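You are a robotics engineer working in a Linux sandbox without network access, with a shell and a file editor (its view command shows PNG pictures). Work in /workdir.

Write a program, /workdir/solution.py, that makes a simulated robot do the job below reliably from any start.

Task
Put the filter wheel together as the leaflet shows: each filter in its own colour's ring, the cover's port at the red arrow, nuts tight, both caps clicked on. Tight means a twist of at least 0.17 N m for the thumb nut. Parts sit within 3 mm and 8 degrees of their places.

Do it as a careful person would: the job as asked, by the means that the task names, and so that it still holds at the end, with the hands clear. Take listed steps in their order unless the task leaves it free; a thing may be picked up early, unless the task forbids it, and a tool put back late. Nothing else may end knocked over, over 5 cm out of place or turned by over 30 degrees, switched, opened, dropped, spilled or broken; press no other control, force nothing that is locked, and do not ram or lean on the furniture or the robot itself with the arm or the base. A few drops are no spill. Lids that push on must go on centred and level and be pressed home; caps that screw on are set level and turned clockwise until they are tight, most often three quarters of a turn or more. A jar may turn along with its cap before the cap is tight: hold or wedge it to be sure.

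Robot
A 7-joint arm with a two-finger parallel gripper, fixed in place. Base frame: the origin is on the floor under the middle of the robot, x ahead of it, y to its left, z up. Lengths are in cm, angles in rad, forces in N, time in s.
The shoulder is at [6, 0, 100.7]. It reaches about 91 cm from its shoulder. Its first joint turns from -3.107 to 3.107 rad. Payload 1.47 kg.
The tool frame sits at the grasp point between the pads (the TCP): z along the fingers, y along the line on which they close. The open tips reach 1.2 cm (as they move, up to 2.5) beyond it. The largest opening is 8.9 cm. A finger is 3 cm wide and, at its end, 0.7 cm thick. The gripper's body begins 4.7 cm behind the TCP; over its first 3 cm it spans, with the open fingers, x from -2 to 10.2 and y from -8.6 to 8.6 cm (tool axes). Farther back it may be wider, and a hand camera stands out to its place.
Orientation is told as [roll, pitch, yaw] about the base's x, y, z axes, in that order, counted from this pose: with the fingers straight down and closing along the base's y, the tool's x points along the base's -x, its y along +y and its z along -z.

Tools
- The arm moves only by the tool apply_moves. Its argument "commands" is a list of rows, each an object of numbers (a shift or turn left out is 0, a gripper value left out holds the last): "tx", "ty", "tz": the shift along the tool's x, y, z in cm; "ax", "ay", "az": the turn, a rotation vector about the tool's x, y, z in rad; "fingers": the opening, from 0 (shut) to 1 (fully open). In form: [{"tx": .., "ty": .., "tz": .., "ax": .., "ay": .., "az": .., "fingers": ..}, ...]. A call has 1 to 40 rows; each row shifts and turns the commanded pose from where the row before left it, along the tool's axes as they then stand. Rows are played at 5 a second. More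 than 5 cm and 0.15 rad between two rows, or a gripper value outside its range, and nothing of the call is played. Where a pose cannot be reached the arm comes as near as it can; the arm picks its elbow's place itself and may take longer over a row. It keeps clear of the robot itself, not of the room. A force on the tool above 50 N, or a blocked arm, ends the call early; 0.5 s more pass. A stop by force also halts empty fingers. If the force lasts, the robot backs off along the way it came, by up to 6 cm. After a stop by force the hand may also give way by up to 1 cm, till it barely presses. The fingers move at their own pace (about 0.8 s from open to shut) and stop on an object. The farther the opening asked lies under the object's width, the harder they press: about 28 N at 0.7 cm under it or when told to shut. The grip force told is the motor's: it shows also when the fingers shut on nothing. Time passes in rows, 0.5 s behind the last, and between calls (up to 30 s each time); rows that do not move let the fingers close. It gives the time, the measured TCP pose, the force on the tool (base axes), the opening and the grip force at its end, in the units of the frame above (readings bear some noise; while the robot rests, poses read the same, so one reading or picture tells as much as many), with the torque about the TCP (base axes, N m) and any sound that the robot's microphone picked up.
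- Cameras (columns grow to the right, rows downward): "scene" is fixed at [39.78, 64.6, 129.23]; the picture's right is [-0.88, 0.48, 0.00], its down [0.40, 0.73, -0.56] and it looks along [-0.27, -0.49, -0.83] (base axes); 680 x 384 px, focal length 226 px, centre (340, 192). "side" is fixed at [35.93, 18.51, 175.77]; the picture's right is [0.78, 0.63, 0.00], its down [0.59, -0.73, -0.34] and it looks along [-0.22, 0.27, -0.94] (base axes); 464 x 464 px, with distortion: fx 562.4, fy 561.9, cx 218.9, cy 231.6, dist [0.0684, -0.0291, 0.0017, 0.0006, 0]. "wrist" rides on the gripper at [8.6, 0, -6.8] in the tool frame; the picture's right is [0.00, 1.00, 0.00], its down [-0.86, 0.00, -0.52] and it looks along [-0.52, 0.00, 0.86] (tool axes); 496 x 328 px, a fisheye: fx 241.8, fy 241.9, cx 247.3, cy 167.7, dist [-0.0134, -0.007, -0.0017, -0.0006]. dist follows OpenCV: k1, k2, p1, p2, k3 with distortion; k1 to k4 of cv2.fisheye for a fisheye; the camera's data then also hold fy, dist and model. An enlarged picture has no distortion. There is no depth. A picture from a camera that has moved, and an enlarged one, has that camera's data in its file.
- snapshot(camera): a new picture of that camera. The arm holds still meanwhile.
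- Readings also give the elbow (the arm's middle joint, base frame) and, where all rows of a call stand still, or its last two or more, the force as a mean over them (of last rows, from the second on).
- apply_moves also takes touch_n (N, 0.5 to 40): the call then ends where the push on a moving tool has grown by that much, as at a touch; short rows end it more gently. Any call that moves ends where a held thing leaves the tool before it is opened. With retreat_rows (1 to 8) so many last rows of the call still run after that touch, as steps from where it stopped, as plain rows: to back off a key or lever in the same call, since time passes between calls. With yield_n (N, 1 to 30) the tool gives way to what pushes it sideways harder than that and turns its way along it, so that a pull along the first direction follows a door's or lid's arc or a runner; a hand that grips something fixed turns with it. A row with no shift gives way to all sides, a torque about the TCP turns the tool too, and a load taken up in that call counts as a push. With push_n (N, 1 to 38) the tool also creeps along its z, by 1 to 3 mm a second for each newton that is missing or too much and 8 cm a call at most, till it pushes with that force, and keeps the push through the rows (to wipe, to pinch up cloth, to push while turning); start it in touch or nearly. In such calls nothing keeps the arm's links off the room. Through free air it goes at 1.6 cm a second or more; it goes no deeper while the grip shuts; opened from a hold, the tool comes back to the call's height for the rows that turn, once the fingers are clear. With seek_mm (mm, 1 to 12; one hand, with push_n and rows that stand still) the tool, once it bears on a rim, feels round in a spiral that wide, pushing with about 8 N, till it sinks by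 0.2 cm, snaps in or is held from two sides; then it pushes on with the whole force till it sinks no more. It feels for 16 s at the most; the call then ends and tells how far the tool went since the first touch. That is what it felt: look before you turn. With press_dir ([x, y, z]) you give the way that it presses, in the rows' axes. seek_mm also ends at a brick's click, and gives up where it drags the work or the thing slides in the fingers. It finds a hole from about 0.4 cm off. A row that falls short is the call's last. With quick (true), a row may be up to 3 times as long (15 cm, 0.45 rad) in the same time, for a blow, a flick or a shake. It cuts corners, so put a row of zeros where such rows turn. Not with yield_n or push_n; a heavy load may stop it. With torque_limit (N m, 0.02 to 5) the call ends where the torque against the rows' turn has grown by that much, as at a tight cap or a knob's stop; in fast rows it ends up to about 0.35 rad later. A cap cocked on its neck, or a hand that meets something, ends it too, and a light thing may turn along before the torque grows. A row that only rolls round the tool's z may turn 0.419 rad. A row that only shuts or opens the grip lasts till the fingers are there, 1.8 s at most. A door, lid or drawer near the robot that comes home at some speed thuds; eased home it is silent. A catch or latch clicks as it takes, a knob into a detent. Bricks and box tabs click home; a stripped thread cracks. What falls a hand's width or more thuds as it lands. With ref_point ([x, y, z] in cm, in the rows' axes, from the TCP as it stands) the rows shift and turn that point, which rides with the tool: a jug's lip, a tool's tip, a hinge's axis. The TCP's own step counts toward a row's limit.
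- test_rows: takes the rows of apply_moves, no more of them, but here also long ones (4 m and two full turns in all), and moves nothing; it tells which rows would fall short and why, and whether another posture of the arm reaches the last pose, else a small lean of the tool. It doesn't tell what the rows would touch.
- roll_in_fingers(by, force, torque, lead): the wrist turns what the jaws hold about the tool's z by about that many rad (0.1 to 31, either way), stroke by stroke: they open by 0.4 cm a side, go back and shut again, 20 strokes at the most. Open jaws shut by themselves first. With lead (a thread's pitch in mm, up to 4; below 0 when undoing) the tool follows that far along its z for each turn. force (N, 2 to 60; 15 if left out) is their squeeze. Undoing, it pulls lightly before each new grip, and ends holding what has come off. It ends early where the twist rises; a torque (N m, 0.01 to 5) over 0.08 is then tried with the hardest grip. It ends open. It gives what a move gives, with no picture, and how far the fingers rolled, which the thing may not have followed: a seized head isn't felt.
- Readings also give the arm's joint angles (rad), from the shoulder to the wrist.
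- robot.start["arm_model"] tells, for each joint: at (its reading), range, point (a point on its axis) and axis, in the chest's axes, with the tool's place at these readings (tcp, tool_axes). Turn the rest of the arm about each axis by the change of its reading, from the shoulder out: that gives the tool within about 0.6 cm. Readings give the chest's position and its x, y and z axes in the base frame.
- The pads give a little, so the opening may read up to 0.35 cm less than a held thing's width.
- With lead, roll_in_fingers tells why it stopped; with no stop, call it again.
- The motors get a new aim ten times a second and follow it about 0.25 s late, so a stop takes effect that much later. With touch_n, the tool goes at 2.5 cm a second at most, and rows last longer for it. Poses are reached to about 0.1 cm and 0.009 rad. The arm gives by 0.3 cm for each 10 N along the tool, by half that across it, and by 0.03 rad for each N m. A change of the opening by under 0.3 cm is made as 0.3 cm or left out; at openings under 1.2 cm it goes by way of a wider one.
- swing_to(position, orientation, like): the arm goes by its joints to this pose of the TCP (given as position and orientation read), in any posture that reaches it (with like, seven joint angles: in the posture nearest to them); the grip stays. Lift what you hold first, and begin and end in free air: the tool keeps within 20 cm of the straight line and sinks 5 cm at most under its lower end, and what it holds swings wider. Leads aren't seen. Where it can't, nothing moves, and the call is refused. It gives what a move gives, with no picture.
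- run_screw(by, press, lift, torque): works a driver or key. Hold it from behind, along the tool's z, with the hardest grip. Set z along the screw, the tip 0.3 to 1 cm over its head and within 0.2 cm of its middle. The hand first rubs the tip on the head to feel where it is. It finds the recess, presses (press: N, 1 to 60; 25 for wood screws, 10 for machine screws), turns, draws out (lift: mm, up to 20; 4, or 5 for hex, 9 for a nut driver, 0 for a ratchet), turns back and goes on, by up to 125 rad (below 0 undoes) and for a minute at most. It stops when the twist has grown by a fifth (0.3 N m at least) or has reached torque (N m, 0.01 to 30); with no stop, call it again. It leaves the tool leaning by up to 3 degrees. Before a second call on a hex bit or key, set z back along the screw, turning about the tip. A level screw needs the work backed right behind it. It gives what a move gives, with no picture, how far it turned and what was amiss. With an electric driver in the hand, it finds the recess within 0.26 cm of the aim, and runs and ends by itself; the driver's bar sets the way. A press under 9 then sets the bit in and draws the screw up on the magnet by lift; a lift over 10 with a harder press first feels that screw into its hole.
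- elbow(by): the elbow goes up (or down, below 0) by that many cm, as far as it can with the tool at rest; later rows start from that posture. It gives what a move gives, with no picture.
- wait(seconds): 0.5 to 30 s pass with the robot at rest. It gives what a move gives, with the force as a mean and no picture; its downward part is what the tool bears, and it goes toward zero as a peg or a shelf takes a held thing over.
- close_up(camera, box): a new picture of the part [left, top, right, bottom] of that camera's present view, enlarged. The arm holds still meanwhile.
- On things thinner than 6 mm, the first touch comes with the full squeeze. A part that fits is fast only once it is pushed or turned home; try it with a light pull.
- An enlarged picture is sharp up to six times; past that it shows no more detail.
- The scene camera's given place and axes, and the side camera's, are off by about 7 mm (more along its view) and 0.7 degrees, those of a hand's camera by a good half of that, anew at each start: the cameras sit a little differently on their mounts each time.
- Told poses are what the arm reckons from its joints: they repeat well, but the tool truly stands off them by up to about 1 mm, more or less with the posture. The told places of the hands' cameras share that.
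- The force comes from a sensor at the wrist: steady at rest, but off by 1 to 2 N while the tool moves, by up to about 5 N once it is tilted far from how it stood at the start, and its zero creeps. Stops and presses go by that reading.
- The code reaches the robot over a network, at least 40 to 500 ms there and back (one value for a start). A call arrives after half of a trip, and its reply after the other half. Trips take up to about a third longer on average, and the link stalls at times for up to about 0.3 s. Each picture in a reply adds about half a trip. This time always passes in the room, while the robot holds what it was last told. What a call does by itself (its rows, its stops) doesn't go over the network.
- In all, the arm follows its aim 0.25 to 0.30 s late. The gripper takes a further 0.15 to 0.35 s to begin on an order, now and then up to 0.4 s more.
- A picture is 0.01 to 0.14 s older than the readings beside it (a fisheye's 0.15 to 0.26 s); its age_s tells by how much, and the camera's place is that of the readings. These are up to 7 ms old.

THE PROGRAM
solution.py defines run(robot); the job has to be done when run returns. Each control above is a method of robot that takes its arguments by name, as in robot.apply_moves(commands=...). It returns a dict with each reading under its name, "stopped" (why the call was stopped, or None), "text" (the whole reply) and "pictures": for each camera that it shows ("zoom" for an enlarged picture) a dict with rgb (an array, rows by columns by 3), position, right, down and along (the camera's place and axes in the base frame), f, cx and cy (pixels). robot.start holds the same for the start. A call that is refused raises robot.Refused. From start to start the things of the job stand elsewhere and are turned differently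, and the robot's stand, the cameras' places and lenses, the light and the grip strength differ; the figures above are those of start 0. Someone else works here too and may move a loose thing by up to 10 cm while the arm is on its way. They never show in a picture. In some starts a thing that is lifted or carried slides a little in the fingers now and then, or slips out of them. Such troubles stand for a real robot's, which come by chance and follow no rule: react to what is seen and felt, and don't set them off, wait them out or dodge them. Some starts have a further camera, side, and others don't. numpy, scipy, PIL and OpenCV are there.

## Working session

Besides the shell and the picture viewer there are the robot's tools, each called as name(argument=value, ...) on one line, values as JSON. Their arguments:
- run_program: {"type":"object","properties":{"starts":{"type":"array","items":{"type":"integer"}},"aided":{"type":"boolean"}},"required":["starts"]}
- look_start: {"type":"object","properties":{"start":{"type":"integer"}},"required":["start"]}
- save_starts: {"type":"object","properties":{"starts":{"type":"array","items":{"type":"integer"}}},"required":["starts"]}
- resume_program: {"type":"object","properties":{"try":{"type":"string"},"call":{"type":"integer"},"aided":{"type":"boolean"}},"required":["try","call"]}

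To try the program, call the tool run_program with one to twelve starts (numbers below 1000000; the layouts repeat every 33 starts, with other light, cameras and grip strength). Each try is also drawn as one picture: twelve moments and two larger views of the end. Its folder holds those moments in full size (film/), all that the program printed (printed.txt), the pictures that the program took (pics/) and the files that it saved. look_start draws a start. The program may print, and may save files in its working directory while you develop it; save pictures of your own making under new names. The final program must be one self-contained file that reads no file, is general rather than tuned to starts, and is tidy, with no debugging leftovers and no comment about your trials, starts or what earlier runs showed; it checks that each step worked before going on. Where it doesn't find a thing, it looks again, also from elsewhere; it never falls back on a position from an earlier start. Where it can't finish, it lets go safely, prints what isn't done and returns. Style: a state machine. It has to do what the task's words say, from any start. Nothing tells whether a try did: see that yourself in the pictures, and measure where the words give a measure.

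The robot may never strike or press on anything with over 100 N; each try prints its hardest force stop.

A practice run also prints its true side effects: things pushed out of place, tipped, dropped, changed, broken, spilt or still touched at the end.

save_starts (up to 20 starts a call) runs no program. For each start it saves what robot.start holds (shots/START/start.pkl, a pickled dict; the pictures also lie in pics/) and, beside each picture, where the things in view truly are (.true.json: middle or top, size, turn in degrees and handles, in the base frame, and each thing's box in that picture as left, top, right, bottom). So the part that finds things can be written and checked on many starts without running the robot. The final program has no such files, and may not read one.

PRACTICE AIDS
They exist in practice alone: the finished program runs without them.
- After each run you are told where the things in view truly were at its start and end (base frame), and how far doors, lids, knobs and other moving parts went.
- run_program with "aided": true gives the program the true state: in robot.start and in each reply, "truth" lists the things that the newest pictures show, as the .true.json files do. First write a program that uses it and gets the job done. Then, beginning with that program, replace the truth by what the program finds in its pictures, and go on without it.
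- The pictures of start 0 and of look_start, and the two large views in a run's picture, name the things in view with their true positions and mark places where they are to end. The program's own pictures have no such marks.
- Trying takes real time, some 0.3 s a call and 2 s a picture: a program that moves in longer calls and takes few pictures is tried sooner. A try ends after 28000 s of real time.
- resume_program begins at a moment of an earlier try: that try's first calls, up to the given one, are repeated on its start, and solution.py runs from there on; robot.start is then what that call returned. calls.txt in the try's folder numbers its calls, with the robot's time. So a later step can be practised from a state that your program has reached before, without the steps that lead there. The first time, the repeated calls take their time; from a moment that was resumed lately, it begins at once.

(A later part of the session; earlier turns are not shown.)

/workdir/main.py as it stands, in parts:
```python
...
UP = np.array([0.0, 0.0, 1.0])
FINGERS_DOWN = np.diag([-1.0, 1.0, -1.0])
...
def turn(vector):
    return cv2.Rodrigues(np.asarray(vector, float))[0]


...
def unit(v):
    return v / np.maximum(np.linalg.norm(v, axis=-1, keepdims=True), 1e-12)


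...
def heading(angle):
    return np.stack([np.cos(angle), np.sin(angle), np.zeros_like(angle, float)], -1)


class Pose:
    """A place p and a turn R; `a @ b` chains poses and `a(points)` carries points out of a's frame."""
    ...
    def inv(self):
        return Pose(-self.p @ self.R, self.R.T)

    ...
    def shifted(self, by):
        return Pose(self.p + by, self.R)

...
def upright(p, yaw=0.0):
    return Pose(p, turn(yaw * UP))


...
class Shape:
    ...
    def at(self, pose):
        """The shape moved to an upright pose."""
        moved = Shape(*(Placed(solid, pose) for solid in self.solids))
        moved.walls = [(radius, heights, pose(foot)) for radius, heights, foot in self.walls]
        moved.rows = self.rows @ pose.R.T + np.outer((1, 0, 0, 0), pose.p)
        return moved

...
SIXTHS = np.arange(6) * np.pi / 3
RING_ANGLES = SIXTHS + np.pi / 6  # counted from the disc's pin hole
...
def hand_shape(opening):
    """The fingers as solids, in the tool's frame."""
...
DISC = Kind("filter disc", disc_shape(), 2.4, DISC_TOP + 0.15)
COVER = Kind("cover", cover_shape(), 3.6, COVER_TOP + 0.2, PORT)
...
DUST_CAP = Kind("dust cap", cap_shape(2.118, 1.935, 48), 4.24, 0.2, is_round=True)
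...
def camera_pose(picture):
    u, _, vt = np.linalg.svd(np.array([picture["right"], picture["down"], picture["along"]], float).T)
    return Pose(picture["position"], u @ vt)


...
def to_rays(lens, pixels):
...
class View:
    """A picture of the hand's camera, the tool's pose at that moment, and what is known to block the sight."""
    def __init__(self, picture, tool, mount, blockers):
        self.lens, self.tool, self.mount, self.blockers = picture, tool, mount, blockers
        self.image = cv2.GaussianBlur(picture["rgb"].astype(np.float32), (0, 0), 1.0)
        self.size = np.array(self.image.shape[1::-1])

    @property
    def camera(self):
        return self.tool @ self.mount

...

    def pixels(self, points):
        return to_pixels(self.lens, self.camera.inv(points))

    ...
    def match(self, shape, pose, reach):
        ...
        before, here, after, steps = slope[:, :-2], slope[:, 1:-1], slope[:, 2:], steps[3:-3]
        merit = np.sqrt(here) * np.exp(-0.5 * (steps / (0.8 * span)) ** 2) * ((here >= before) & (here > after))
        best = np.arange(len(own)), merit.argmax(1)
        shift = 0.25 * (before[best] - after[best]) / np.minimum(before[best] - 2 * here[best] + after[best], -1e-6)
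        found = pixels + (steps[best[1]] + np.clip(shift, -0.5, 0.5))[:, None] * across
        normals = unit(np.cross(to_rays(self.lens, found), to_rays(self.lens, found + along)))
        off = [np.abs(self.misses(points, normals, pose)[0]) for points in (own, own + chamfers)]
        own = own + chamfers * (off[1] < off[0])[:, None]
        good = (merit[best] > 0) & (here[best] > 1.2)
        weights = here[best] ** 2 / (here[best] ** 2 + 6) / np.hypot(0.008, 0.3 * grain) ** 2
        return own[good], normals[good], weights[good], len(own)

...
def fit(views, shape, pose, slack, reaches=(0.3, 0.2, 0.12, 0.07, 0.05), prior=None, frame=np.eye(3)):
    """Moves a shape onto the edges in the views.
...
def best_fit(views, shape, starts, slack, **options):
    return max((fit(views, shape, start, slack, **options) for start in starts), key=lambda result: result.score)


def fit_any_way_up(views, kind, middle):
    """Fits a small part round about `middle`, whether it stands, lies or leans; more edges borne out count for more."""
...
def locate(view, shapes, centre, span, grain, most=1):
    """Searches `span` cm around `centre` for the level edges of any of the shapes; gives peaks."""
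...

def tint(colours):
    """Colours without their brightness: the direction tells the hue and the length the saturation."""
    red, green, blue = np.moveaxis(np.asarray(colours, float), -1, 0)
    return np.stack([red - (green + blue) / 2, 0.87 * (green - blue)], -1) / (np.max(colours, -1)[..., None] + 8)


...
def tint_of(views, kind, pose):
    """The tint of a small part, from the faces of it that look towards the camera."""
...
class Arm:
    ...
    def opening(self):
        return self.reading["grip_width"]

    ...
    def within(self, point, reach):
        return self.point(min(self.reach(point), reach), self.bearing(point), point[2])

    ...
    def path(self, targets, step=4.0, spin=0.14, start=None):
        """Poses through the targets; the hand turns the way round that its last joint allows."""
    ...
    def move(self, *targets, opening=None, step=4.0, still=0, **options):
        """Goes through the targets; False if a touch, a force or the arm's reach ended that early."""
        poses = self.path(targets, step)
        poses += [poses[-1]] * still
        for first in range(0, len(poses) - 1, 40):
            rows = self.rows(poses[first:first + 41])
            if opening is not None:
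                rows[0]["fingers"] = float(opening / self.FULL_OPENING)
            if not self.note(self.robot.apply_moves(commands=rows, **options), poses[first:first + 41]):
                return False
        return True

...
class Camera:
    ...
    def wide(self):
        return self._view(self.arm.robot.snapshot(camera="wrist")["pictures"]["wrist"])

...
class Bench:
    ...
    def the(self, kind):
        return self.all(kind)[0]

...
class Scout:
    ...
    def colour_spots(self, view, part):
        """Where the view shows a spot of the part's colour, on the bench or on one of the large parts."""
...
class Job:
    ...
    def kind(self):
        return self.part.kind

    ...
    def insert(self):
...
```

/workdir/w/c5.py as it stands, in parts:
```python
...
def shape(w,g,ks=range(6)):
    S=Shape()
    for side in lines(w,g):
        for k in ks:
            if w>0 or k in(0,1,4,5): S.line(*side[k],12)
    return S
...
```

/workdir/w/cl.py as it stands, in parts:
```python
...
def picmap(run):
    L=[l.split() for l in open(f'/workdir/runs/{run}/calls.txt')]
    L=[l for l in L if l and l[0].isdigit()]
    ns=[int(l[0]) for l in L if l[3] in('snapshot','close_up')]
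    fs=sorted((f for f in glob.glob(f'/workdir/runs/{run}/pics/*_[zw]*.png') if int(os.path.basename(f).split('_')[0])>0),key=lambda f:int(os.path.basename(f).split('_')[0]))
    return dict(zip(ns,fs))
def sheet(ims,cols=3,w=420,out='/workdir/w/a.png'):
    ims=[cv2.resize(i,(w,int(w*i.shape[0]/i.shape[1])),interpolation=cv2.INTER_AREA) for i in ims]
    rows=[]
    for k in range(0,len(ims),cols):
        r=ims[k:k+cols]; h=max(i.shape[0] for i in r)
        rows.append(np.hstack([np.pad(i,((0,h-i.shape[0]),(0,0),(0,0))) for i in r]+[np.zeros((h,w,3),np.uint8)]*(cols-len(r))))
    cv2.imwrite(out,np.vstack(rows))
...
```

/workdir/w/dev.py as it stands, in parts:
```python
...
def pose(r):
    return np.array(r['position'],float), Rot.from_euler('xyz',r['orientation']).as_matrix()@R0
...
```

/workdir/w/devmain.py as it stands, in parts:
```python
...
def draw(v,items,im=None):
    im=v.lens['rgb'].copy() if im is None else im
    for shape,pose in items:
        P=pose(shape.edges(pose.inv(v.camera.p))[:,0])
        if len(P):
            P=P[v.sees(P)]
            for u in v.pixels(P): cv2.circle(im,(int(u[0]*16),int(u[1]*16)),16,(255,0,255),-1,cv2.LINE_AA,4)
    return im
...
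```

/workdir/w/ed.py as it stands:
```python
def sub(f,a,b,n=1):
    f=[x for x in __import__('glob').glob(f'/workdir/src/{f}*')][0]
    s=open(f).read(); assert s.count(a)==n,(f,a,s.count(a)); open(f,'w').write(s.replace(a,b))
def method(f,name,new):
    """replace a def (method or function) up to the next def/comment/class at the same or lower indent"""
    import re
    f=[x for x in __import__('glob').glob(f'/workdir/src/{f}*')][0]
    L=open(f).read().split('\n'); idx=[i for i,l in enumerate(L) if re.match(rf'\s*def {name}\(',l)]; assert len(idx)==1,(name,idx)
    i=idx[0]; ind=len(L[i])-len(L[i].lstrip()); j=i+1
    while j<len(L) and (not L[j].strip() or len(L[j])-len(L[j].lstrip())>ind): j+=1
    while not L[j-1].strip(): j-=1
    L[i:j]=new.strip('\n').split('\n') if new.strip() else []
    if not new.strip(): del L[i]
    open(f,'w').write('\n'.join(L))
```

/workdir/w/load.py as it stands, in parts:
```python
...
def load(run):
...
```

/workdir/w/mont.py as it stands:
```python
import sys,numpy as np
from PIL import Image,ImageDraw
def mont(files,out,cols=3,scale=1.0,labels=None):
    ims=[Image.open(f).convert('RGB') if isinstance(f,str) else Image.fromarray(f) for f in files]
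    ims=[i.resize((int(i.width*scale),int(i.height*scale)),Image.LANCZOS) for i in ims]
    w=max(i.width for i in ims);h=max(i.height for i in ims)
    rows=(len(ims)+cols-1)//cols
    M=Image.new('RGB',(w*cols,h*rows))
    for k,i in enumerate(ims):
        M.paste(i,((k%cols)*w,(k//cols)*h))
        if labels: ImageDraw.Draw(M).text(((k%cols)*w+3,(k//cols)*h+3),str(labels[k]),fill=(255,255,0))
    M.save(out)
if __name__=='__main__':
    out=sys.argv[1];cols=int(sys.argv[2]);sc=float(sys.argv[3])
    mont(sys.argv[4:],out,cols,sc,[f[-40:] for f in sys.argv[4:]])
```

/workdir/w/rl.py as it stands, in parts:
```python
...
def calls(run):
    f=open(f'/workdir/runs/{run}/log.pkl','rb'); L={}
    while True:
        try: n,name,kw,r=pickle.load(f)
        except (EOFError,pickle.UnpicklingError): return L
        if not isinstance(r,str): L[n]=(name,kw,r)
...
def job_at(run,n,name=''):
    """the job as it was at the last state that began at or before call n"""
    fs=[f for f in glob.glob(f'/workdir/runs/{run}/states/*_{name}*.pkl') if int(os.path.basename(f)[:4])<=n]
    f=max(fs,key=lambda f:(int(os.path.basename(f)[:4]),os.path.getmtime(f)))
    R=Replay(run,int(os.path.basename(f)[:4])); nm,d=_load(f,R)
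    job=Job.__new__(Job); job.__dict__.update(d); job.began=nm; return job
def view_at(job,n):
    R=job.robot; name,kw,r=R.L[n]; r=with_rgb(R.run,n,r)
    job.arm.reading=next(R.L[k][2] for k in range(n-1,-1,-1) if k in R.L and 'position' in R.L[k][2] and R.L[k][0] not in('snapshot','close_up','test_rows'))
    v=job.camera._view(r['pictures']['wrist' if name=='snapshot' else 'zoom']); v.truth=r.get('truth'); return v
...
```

```bash
cd /workdir; python3 - <<'E'
exec(open('/workdir/w/ed.py').read())
sub('30','''        self.size = np.array(self.image.shape[1::-1])
''','''        self.size = np.array(self.image.shape[1::-1])
        noise = np.median(np.linalg.norm(self.image[::3, 2:] - self.image[::3, :-2], axis=2)) / 2
        self.faintest = np.clip(3.2 * noise, 1.2, 4.0)  # a weaker slope than this may be mere noise
''')
sub('30','(here[best] > 1.2)','(here[best] > self.faintest)')
E
cat src/*.py > main.py
cat > w/e4.py <<'E'
exec(open('/workdir/w/rl.py').read())
import cl
job=job_at('028_start178',262); cam=job.camera; bench=job.bench
pm=cl.picmap('027_start178')
told=cam.told
def view(n):
    f=pm[n]; p=json.load(open(f[:-4]+'.json')); p['rgb']=cv2.imread(f)[...,::-1].copy()
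    c=camera_pose(p); tool=c@told.inv
    return View(p,tool,cam.mount,[(hand_shape(5.4),tool)])
if __name__=='__main__':
  part=bench.the(DUST_CAP); print(part.colour,bench.height)
  for p in bench.parts:
    if p.kind.is_round or p.kind is COVER: p.there=False
  for w,c,vs in ((621,623,(628,631)),(650,651,(654,657)),(686,687,(690,694))):
    spots=list(job.scout.colour_spots(view(w),part)); print(w,np.array(spots))
    v=view(c); mid=min(spots,key=lambda s:np.linalg.norm(v.pixels(s[None])[0]-v.size/2))
    r=fit_any_way_up([v],DUST_CAP,mid); print(c,mid,r.support,r.count,r.pose(DUST_CAP.middle),r.pose.tilt)
    V=[view(k) for k in vs]; r2=fit_any_way_up(V,DUST_CAP,r.pose(DUST_CAP.middle)); print(vs,r2.support,r2.count,r2.pose(DUST_CAP.middle),r2.pose.tilt, tint_of(V,DUST_CAP,r2.pose))
    if w==621: ims=[]
    ims+=[draw(v,[(DUST_CAP.shape,r.pose)])]+[draw(x,[(DUST_CAP.shape,r2.pose)]) for x in V]
  sheet(ims,3,330)
E
python3 w/e4.py
```

```text
[ 0.02 -0.02] 74.01517863557487
621 [[14.19 38.09 74.92]
 [21.59 49.18 74.92]
 [15.75 37.11 74.92]
 [36.29 49.28 80.05]
 [37.83 60.71 78.71]
 [36.13 47.81 80.05]]
623 [21.59 49.18 74.92] 0.7194244604316546 139 [21.38 48.99 74.86] 1.577573306061733
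(628, 631) 0.35585585585585583 222 [21.57 48.92 75.4 ] 1.5684020922141508 [-0.   -0.01]
650 [[21.66 49.18 74.92]
 [ 7.65 33.42 74.92]
 [11.93 28.17 74.92]
 [ 2.79 28.36 74.92]
 [ 5.9  33.23 74.92]
 [25.88 54.26 78.71]]
651 [21.66 49.18 74.92] 0.5942028985507246 138 [21.71 49.15 75.03] 1.5415762872029242
(654, 657) 0.5045045045045045 222 [21.37 49.11 76.04] 1.5659516528073647 [ 0.   -0.02]
686 [[21.45 49.15 74.92]
 [20.29 32.02 74.92]
 [21.65 30.85 74.92]
 [32.67 48.74 80.04]
 [19.12 33.38 74.92]
 [32.34 50.21 80.04]]
687 [21.45 49.15 74.92] 0.8372093023255814 86 [21.27 49.12 75.78] 1.5457155038779353
(690, 694) 0.6936936936936937 222 [21.37 49.17 76.13] 1.571238125924288 [ 0.01 -0.01]
```

View /workdir/w/a.png

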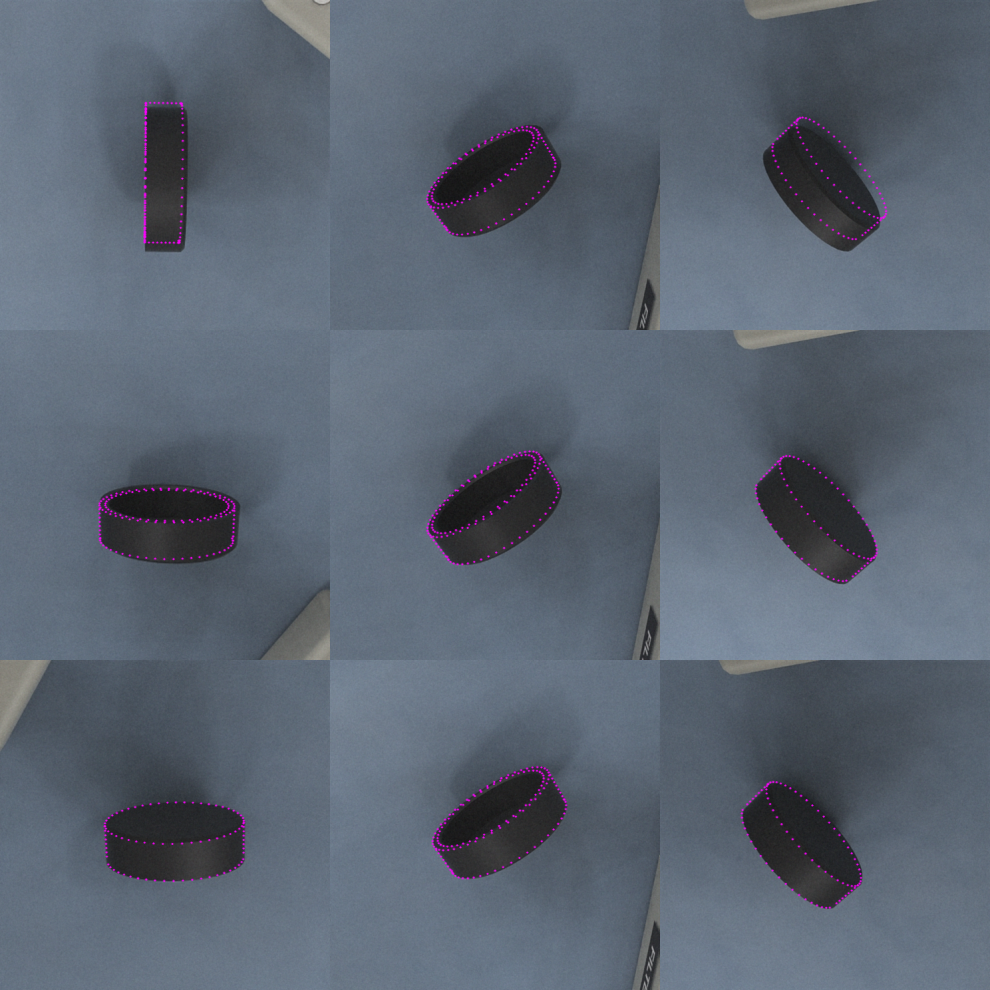

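```bash
cd /workdir; sed -n '700,935p' runs/027_start178/calls.txt | awk '{printf "%s:%d:%s ", $1,$2,substr($4,1,2)} END {print ""}' | cut -c1-3000; python3 - <<'E'
import sys; sys.path.insert(0,'/workdir/w')
import cl,cv2,json
ims=[]
for n,f in cl.picmap('027_start178').items():
    p=json.load(open(f[:-4]+'.json'))
    if 700<n<935 and p['position'][2]<99.5:
        im=cv2.imread(f); 
        if im.mean()<200:
            cv2.putText(im,f"{n} z{p['position'][2]:.0f}",(5,int(im.shape[1]/10)),0,im.shape[1]/300,(0,255,255),max(1,im.shape[1]//200)); ims.append(im)
cl.sheet(ims,9,160)
E
```

```text
700:2372:cl 701:2373:te 702:2381:ap 703:2381:cl 704:2396:cl 705:2402:te 706:2409:ap 707:2409:cl 708:2410:te 709:2418:ap 710:2418:cl 711:2435:cl 712:2441:te 713:2441:te 714:2441:te 715:2442:te 716:2442:te 717:2442:te 718:2442:te 719:2442:te 720:2442:te 721:2443:te 722:2443:te 723:2443:te 724:2443:te 725:2443:te 726:2445:ap 727:2445:te 728:2447:ap 729:2448:sn 730:2448:cl 731:2458:te 732:2466:ap 733:2468:ap 734:2468:cl 735:2468:te 736:2476:ap 737:2478:ap 738:2478:cl 739:2495:te 740:2504:ap 741:2504:cl 742:2510:ap 743:2510:cl 744:2513:ap 745:2514:ap 746:2516:ap 747:2518:te 748:2519:te 749:2521:te 750:2522:te 751:2524:te 752:2524:te 753:2528:ap 754:2531:ap 755:2533:ap 756:2535:ap 757:2536:te 758:2541:ap 759:2541:sn 760:2542:cl 761:2550:te 762:2553:ap 763:2554:cl 764:2554:te 765:2562:ap 766:2562:cl 767:2576:te 768:2578:ap 769:2579:cl 770:2581:ap 771:2581:te 772:2584:ap 773:2584:sn 774:2585:cl 775:2593:te 776:2602:ap 777:2603:ap 778:2603:cl 779:2603:te 780:2611:ap 781:2613:ap 782:2613:cl 783:2630:te 784:2633:ap 785:2633:cl 786:2635:ap 787:2635:te 788:2639:ap 789:2639:sn 790:2639:cl 791:2649:te 792:2658:ap 793:2658:ap 794:2659:cl 795:2659:te 796:2667:ap 797:2667:cl 798:2685:te 799:2687:ap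 800:2687:cl 801:2694:ap 802:2694:cl 803:2697:ap 804:2699:ap 805:2701:ap 806:2702:te 807:2707:ap 808:2709:ap 809:2711:ap 810:2713:ap 811:2713:te 812:2719:ap 813:2719:sn 814:2720:cl 815:2728:te 816:2737:ap 817:2738:ap 818:2740:ap 819:2740:cl 820:2740:te 821:2748:ap 822:2748:cl 823:2766:te 824:2768:ap 825:2769:cl 826:2775:ap 827:2776:cl 828:2779:ap 829:2780:ap 830:2782:ap 831:2783:te 832:2788:ap 833:2790:ap 834:2792:ap 835:2792:te 836:2798:ap 837:2798:sn 838:2799:cl 839:2810:te 840:2819:ap 841:2820:ap 842:2820:cl 843:2820:te 844:2828:ap 845:2829:cl 846:2849:te 847:2857:ap 848:2857:cl 849:2864:ap 850:2864:cl 851:2872:ap 852:2873:ap 853:2875:ap 854:2877:te 855:2881:ap 856:2883:ap 857:2885:ap 858:2888:ap 859:2888:te 860:2893:ap 861:2893:sn 862:2894:cl 863:2904:te 864:2907:ap 865:2907:cl 866:2908:te 867:2916:ap 868:2916:cl 869:2936:cl 870:2947:te 871:2955:ap 872:2955:cl 873:2955:te 874:2963:ap 875:2965:ap 876:2965:cl 877:2984:cl 878:2995:te 879:3003:ap 880:3003:cl 881:3003:te 882:3011:ap 883:3011:cl 884:3030:cl 885:3039:cl 886:3047:cl 887:3058:te 888:3065:ap 889:3065:sn 890:3066:cl 891:3076:te 892:3079:ap 893:3079:cl 894:3079:te 895:3087:ap 896:3087:cl 897:3106:cl 898:3117:te 899:3117:te 900:3120:ap 901:3126:sw 902:3126:te 903:3130:ap 904:3130:cl 905:3130:te 906:3134:ap 907:3134:cl 908:3154:cl 909:3161:cl 910:3169:cl 911:3175:cl 912:3183:te 913:3187:ap 914:3187:cl 915:3187:te 916:3192:ap 917:3192:cl 918:3212:te 919:3215:ap 920:3215:sn 921:3216:cl 922:3226:te 923:3231:ap 924:3232:cl 925:3232:te 926:3236:ap 927:3236:cl 928:3251:cl 929:3259:cl 930:3264:cl 931:3271:cl 932:3276:cl 933:3283:te 934:3287:ap 935:3288:cl 
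```

View /workdir/w/a.png

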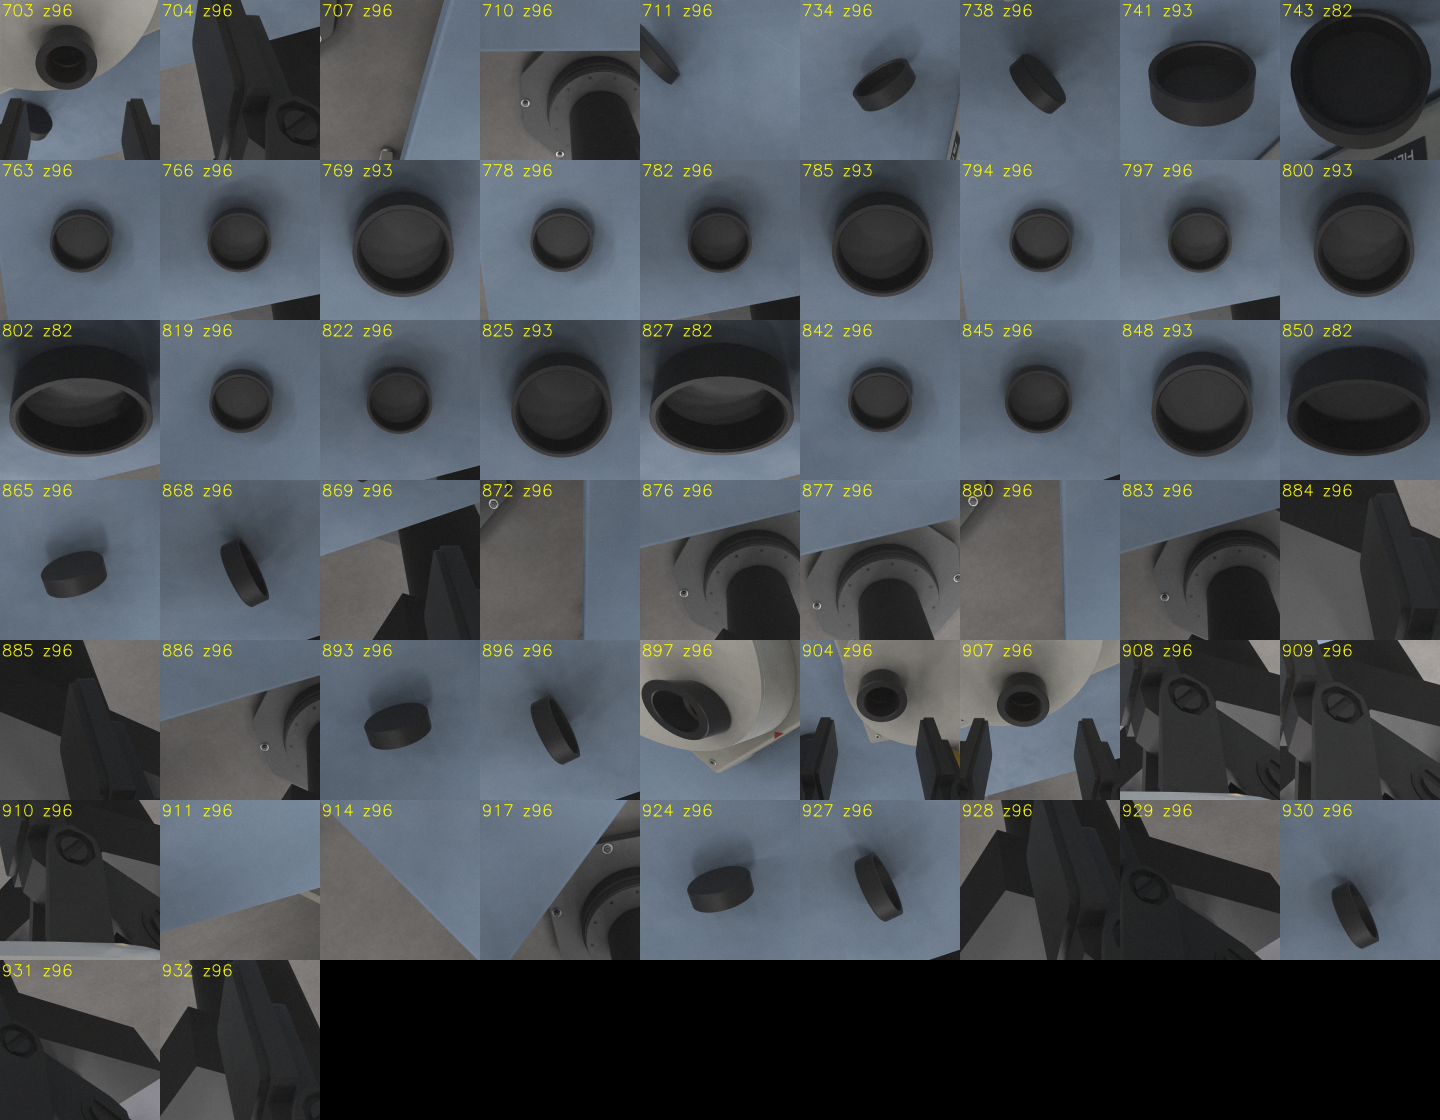

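```bash
cd /workdir; cat > w/e5.py <<'E'
exec(open('/workdir/w/e4.py').read().split("if __name__")[0])
ims=[]
for n,c in ((554,(36.7,54.8)),(556,None),(578,None),(580,None),(604,None),(769,None),(785,None),(802,None),(825,None),(827,None),(850,None),(741,None),(743,None)):
    v=view(n); t=v.tool; lean=np.arcsin(t.R[2,0])
    z=74+8.4 if n<560 else 74.0
    ray=v.camera.R@to_rays(v.lens,np.array([v.size/2.]))[0]
    mid=v.camera.p+ray*((z+(2.1 if n in(741,743) else .6)-v.camera.p[2])/ray[2])
    R=FINGERS_DOWN if n not in (741,743) else turn(np.pi/2*unit(np.cross(UP,-t.R[:,0]*[1,1,0])))
    r=best_fit([v],DUST_CAP.shape,[Pose(mid+[x,y,0]+k*ray,R)@Pose(-DUST_CAP.middle) for x in(-.3,0,.3) for y in(-.3,0,.3) for k in (-.5,0,.5)],(1,1,1,.02,.02,.02))
    print(n,'lean %.2f'%lean,'s=%.2f n=%d'%(r.support,r.count),r.pose(DUST_CAP.middle),'in tool',t.inv(r.pose(DUST_CAP.middle)))
    if n in(554,578,769,802,741,743): ims.append(draw(v,[(DUST_CAP.shape,r.pose)]))
sheet(ims,3,460)
E
python3 w/e5.py
```

```text
554 lean -0.30 s=0.93 n=136 [33.34 54.46 83.16] in tool [2.05 0.06 6.38]
556 lean -0.30 s=0.79 n=136 [33.33 54.49 83.16] in tool [0.92 0.01 2.83]
578 lean -0.30 s=0.86 n=136 [23.22 51.46 74.75] in tool [ 4.46  0.1  13.78]
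580 lean -0.30 s=0.72 n=136 [23.22 51.45 74.75] in tool [0.9  0.02 2.73]
604 lean -0.30 s=0.68 n=136 [23.95 50.9  74.75] in tool [0.91 0.01 2.77]
769 lean -0.30 s=0.99 n=135 [26.8  36.35 74.77] in tool [ 4.37  0.04 13.72]
785 lean -0.29 s=0.99 n=136 [26.75 36.34 74.75] in tool [ 4.36  0.02 13.8 ]
802 lean -0.30 s=0.82 n=136 [26.78 36.33 74.76] in tool [ 1.06 -0.03  2.78]
825 lean -0.30 s=0.66 n=136 [29.95 35.32 75.56] in tool [ 4.63 -0.03 12.96]
827 lean -0.30 s=0.85 n=136 [29.51 35.11 74.73] in tool [ 0.98 -0.04  2.8 ]
850 lean -0.30 s=0.60 n=135 [33.14 33.12 74.73] in tool [ 0.87 -0.04  2.75]
741 lean -0.30 s=0.84 n=136 [21.29 49.25 76.22] in tool [ 2.69  0.   12.83]
743 lean -0.30 s=0.87 n=134 [21.29 49.19 76.24] in tool [-0.58 -0.06  2.49]
```

View /workdir/w/a.png

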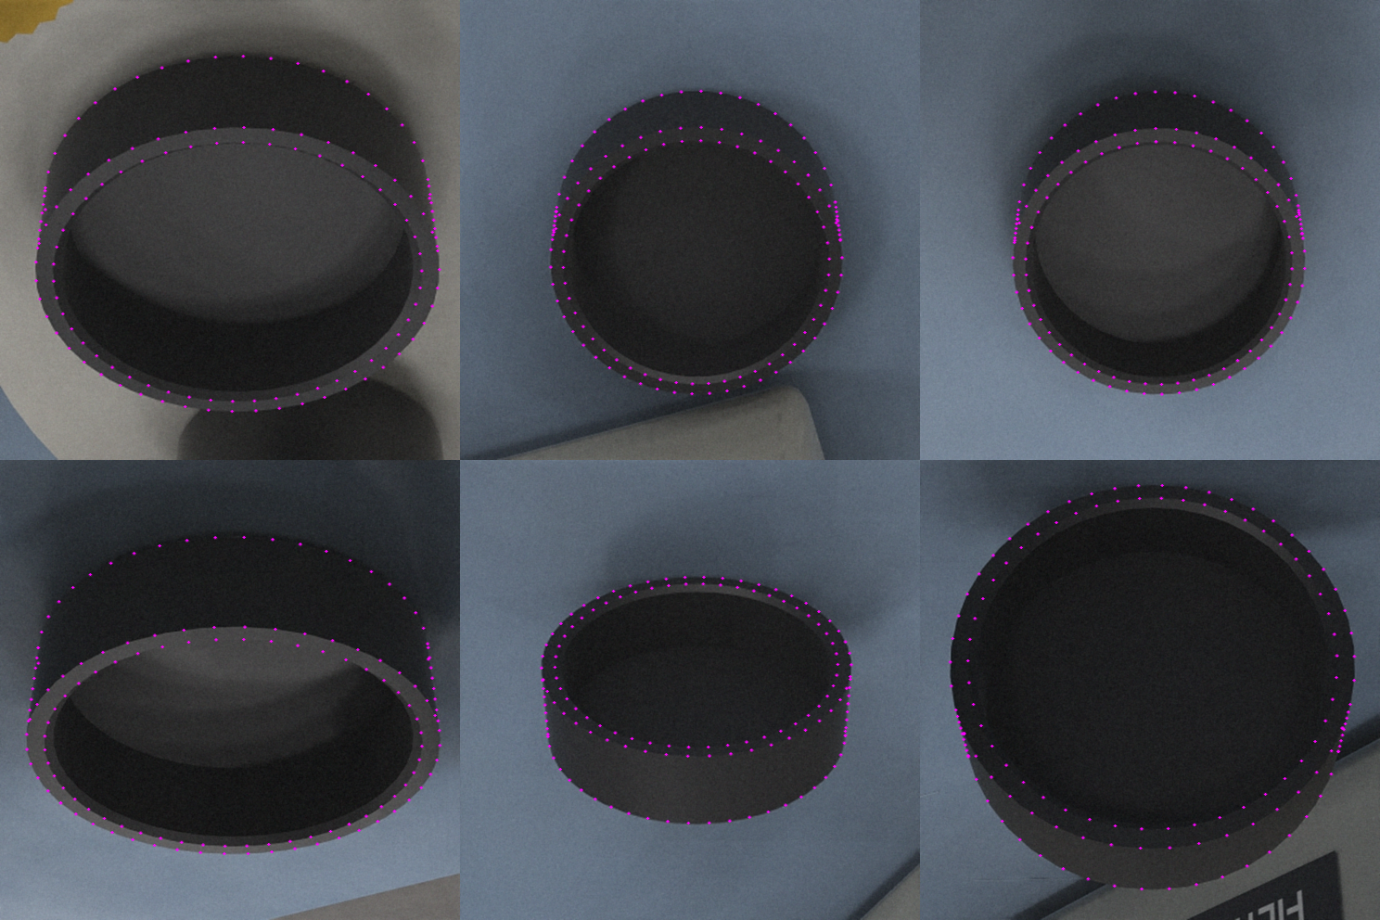

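```bash
cd /workdir; python3 - <<'E'
exec(open('/workdir/w/ed.py').read())
sub('30','''    def pixels(self, points):''','''    def within(self, frame):
        """The same view, told in the frame of that pose."""
        view = copy.copy(self)
        view.tool, view.blockers = frame.inv @ self.tool, [(shape, frame.inv @ pose) for shape, pose in self.blockers]
        return view

    def pixels(self, points):''')
method('30','fit_any_way_up','''
def fit_any_way_up(views, kind, middle, floor):
    """Fits a small part that stands, lies or leans at the height `floor`, in the line of sight of `middle`.

    More edges borne out count for more.
    """
    def merit(result):
        return result.score * result.count ** 0.5

    def resting(shift, tip):
        pose = Pose(middle + shift, turn(tip)) @ Pose(-kind.middle)
        return pose.shifted((floor - pose(kind.outline)[:, 2].min()) * ray / ray[2])

    ray = np.mean([view.camera.p for view in views], 0) - middle
    twelfths, rise = heading(np.r_[SIXTHS, RING_ANGLES]), 0.5 * (len(views) > 1)
    shifts = [0 * UP, *0.55 * twelfths[:6]]
    starts = [*itertools.product([*shifts, *0.3 * twelfths[6:], *0.85 * twelfths[6:]], [0 * UP, np.pi * twelfths[0]]),
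              *itertools.product(shifts, [*np.pi / 2 * twelfths, *0.4 * twelfths[:6], *0.8 * twelfths[6:]])]
    rough = [fit(views, kind.shape, resting(*start), (0.5, 0.5, rise, 0, 0, 0.2), (0.35, 0.2, 0.12))
             for start in starts]
    return max((fit(views, kind.shape, result.pose @ end, [0.3] * 3 + [0.1] * 3, (0.15, 0.1, 0.07, 0.05))
                for result in sorted(rough, key=merit)[-10:] for end in (Pose(), kind.end_for_end)), key=merit)
''')
sub('30','''def tint(colours):''','''def locate_leaning(view, shape, yaws, centre, most):
    """Searches around `centre` for a shape that may lean any way by up to 45 degrees; gives the likeliest poses."""
    shapes, found = [shape.at(upright((0, 0, 0), yaw)) for yaw in yaws], []
    tips = [0.22 * ring * heading(angle) for ring in range(4) for angle in np.arange(0, 6.2, np.pi / (3 * ring + 0.5))]
    for tip, rise in itertools.product(tips, np.arange(-7.0, 7.1, 2.0)):
        plane = Pose(centre, turn(tip)) @ Pose(rise * UP)
        score, place, index = locate(view.within(plane), shapes, 0 * UP, 11.0, 0.45)[0]
        found.append((score, plane @ upright(place, yaws[index])))
    return [pose for _, pose in sorted(found, key=lambda peak: -peak[0]) if abs(pose.p[2] - centre[2]) < 5.5][:most]


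def tint(colours):''')
E
cat src/*.py > main.py
cat > w/e6.py <<'E'
exec(open('/workdir/w/rl.py').read())
ims=[]
for n in map(int,sys.argv[1:]):
    run=f'028_start{n}'; L=calls(run); ks=sorted(picmap(run))
    ws=[k for k in ks if L[k][0]=='snapshot'][-3:] if n<100 else [k for k in ks if L[k][0]=='snapshot' and k>68][:3]
    job=job_at(run,ws[0]); part=job.part; kind=part.kind
    d=max(k for k in L if k<ws[0] and L[k][0]=='apply_moves' and L[k][2]['grip_width']<2)
    tr=[t for t in L[ws[-1]][2]['truth'] if kind.name in t['name']][0]
    centre=np.r_[L[d][2]['position'][:2],job.bench.height+4]
    yaws=np.radians(np.arange(0,60,10) if kind is DISC else np.arange(0,360,12))
    for w in ws:
        v=view_at(job,w); v.mount=job.camera.mount; t=time.time()
        P=locate_leaning(v,kind.shape,yaws,centre,12); t1=time.time()-t
        R=[fit([v],kind.shape,p,(1,1,2,.15,.15,.15),(.8,.5,.3,.2)) for p in P]; r=max(R,key=lambda r:r.score)
        out=f'{n} {w} {t1:.1f}s {time.time()-t:.1f}s best#{R.index(r)} good {sum(x.support>.9*r.support for x in R)} s={r.support:.2f} n={r.count} mid={r.pose(kind.height/2*UP)} tilt={np.degrees(r.pose.tilt):.1f}'
        if n<100:
            c=view_at(job,w+1); r=fit([c],kind.shape,r.pose,(1,1,1,.05,.05,.05)); out+=f' | s={r.support:.2f} {r.pose(kind.height/2*UP)} {np.degrees(r.pose.tilt):.1f}'
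        print(out,'| true',tr['centre'],tr['tilt'],flush=True)
E
export OMP_NUM_THREADS=1 OPENBLAS_NUM_THREADS=1; python3 w/e6.py 0 1 2 3 4 186 > w/o1.txt 2>&1 & python3 w/e6.py 5 6 7 8 > w/o2.txt 2>&1; wait; cat w/o1.txt w/o2.txt
```

```text
0 108 13.3s 13.9s best#1 good 3 s=0.81 n=584 mid=[-1.01 42.34 78.76] tilt=37.9 | s=0.95 [-0.95 42.32 78.83] 38.0 | true [-1.0, 42.3, 78.8] 38
0 112 12.0s 12.6s best#5 good 12 s=0.91 n=587 mid=[-0.96 42.29 78.79] tilt=37.9 | s=0.96 [-0.94 42.34 78.83] 37.9 | true [-1.0, 42.3, 78.8] 38
0 116 12.2s 12.7s best#1 good 2 s=0.55 n=568 mid=[-0.96 42.33 78.7 ] tilt=38.3 | s=0.88 [-0.97 42.33 78.81] 38.0 | true [-1.0, 42.3, 78.8] 38
1 62 13.4s 14.1s best#8 good 10 s=0.89 n=587 mid=[ 3.46 41.93 77.25] tilt=20.5 | s=0.91 [ 3.55 41.9  77.34] 20.8 | true [3.6, 41.9, 77.3] 21
1 66 12.8s 13.4s best#0 good 11 s=0.92 n=587 mid=[ 3.51 41.84 77.26] tilt=20.7 | s=0.94 [ 3.55 41.9  77.34] 20.8 | true [3.6, 41.9, 77.3] 21
1 70 12.2s 13.0s best#5 good 6 s=0.86 n=587 mid=[ 3.56 41.96 77.22] tilt=21.0 | s=0.93 [ 3.53 41.9  77.34] 20.8 | true [3.6, 41.9, 77.3] 21
2 67 12.0s 12.5s best#1 good 6 s=0.84 n=587 mid=[ 6.07 43.68 77.87] tilt=27.1 | s=0.95 [ 6.13 43.62 77.89] 26.9 | true [6.1, 43.7, 77.8] 27
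2 71 14.5s 15.3s best#0 good 10 s=0.93 n=587 mid=[ 6.11 43.55 77.78] tilt=26.5 | s=0.98 [ 6.14 43.63 77.84] 26.7 | true [6.1, 43.7, 77.8] 27
2 75 14.6s 15.1s best#0 good 1 s=0.74 n=584 mid=[ 6.19 43.71 77.83] tilt=27.7 | s=0.95 [ 6.1  43.63 77.89] 26.9 | true [6.1, 43.7, 77.8] 27
3 60 13.2s 13.8s best#10 good 9 s=0.89 n=587 mid=[11.13 55.37 79.04] tilt=3.9 | s=0.92 [11.19 55.32 79.11] 4.1 | true [11.3, 55.4, 79.1] 4
3 64 11.7s 12.3s best#1 good 10 s=0.91 n=587 mid=[11.16 55.28 79.03] tilt=4.2 | s=0.94 [11.2  55.34 79.09] 4.1 | true [11.3, 55.4, 79.1] 4
3 68 13.1s 13.6s best#10 good 8 s=0.87 n=587 mid=[11.24 55.38 79.02] tilt=4.0 | s=0.93 [11.21 55.33 79.11] 4.1 | true [11.3, 55.4, 79.1] 4
4 65 13.6s 14.1s best#10 good 10 s=0.88 n=587 mid=[ 6.91 41.09 79.75] tilt=12.7 | s=0.92 [ 6.97 41.06 79.86] 13.1 | true [6.9, 41.0, 79.8] 13
4 69 12.7s 13.3s best#11 good 9 s=0.92 n=587 mid=[ 6.95 41.01 79.75] tilt=12.9 | s=0.94 [ 6.98 41.07 79.83] 13.0 | true [6.9, 41.0, 79.8] 13
4 73 12.6s 13.3s best#9 good 10 s=0.85 n=587 mid=[ 7.01 41.15 79.76] tilt=13.0 | s=0.91 [ 6.98 41.08 79.85] 13.1 | true [6.9, 41.0, 79.8] 13
186 73 13.0s 13.6s best#1 good 10 s=0.89 n=587 mid=[-7.92 38.49 77.15] tilt=20.4 | true [-7.8, 38.4, 77.2] 20
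186 76 12.0s 12.8s best#4 good 11 s=0.89 n=587 mid=[-7.87 38.41 77.16] tilt=20.3 | true [-7.8, 38.4, 77.2] 20
186 80 11.9s 12.6s best#7 good 12 s=0.88 n=587 mid=[-7.86 38.59 77.16] tilt=20.3 | true [-7.8, 38.4, 77.2] 20
5 116 48.0s 48.5s best#1 good 8 s=0.87 n=319 mid=[12.71 49.33 79.64] tilt=22.3 | s=0.92 [12.75 49.28 79.68] 22.3 | true [12.7, 49.3, 79.6] 22
5 120 43.0s 43.6s best#0 good 6 s=0.88 n=273 mid=[12.71 49.25 79.61] tilt=22.1 | s=0.92 [12.74 49.28 79.67] 22.3 | true [12.7, 49.3, 79.6] 22
5 124 46.3s 46.7s best#0 good 1 s=0.84 n=334 mid=[12.8  49.34 79.62] tilt=22.3 | s=0.92 [12.75 49.28 79.68] 22.3 | true [12.7, 49.3, 79.6] 22
6 98 47.0s 47.5s best#4 good 8 s=0.88 n=329 mid=[-0.63 56.49 79.19] tilt=18.2 | s=0.95 [-0.58 56.47 79.22] 18.1 | true [-0.5, 56.5, 79.2] 18
6 102 47.6s 48.0s best#7 good 5 s=0.84 n=311 mid=[-0.61 56.37 79.19] tilt=17.9 | s=0.94 [-0.58 56.44 79.21] 18.0 | true [-0.5, 56.5, 79.2] 18
6 106 48.0s 48.4s best#8 good 3 s=0.92 n=332 mid=[-0.52 56.55 79.09] tilt=17.7 | s=0.94 [-0.54 56.47 79.18] 18.0 | true [-0.5, 56.5, 79.2] 18
7 106 44.9s 45.6s best#1 good 2 s=0.85 n=333 mid=[ 5.93 59.8  79.83] tilt=24.8 | s=0.93 [ 6.01 59.77 79.89] 25.0 | true [5.9, 59.7, 79.8] 25
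7 110 42.4s 42.9s best#4 good 1 s=0.70 n=267 mid=[ 5.58 59.72 80.48] tilt=21.1 | s=0.64 [ 5.69 59.72 80.52] 23.0 | true [5.9, 59.7, 79.8] 25
7 114 43.2s 43.8s best#1 good 5 s=0.56 n=300 mid=[14.1  54.21 75.31] tilt=10.2 | s=0.50 [13.99 54.2  75.39] 11.3 | true [5.9, 59.7, 79.8] 25
8 104 49.0s 49.6s best#2 good 2 s=0.89 n=235 mid=[12.57 55.97 82.41] tilt=9.2 | s=0.93 [12.59 55.94 82.39] 9.6 | true [12.5, 55.9, 82.3] 9
8 108 52.6s 53.1s best#10 good 7 s=0.88 n=242 mid=[12.51 55.9  82.44] tilt=9.7 | s=0.96 [12.55 55.92 82.4 ] 9.6 | true [12.5, 55.9, 82.3] 9
8 112 47.6s 48.2s best#7 good 2 s=0.86 n=322 mid=[12.65 56.   82.36] tilt=9.2 | s=0.96 [12.62 55.95 82.42] 9.3 | true [12.5, 55.9, 82.3] 9
```

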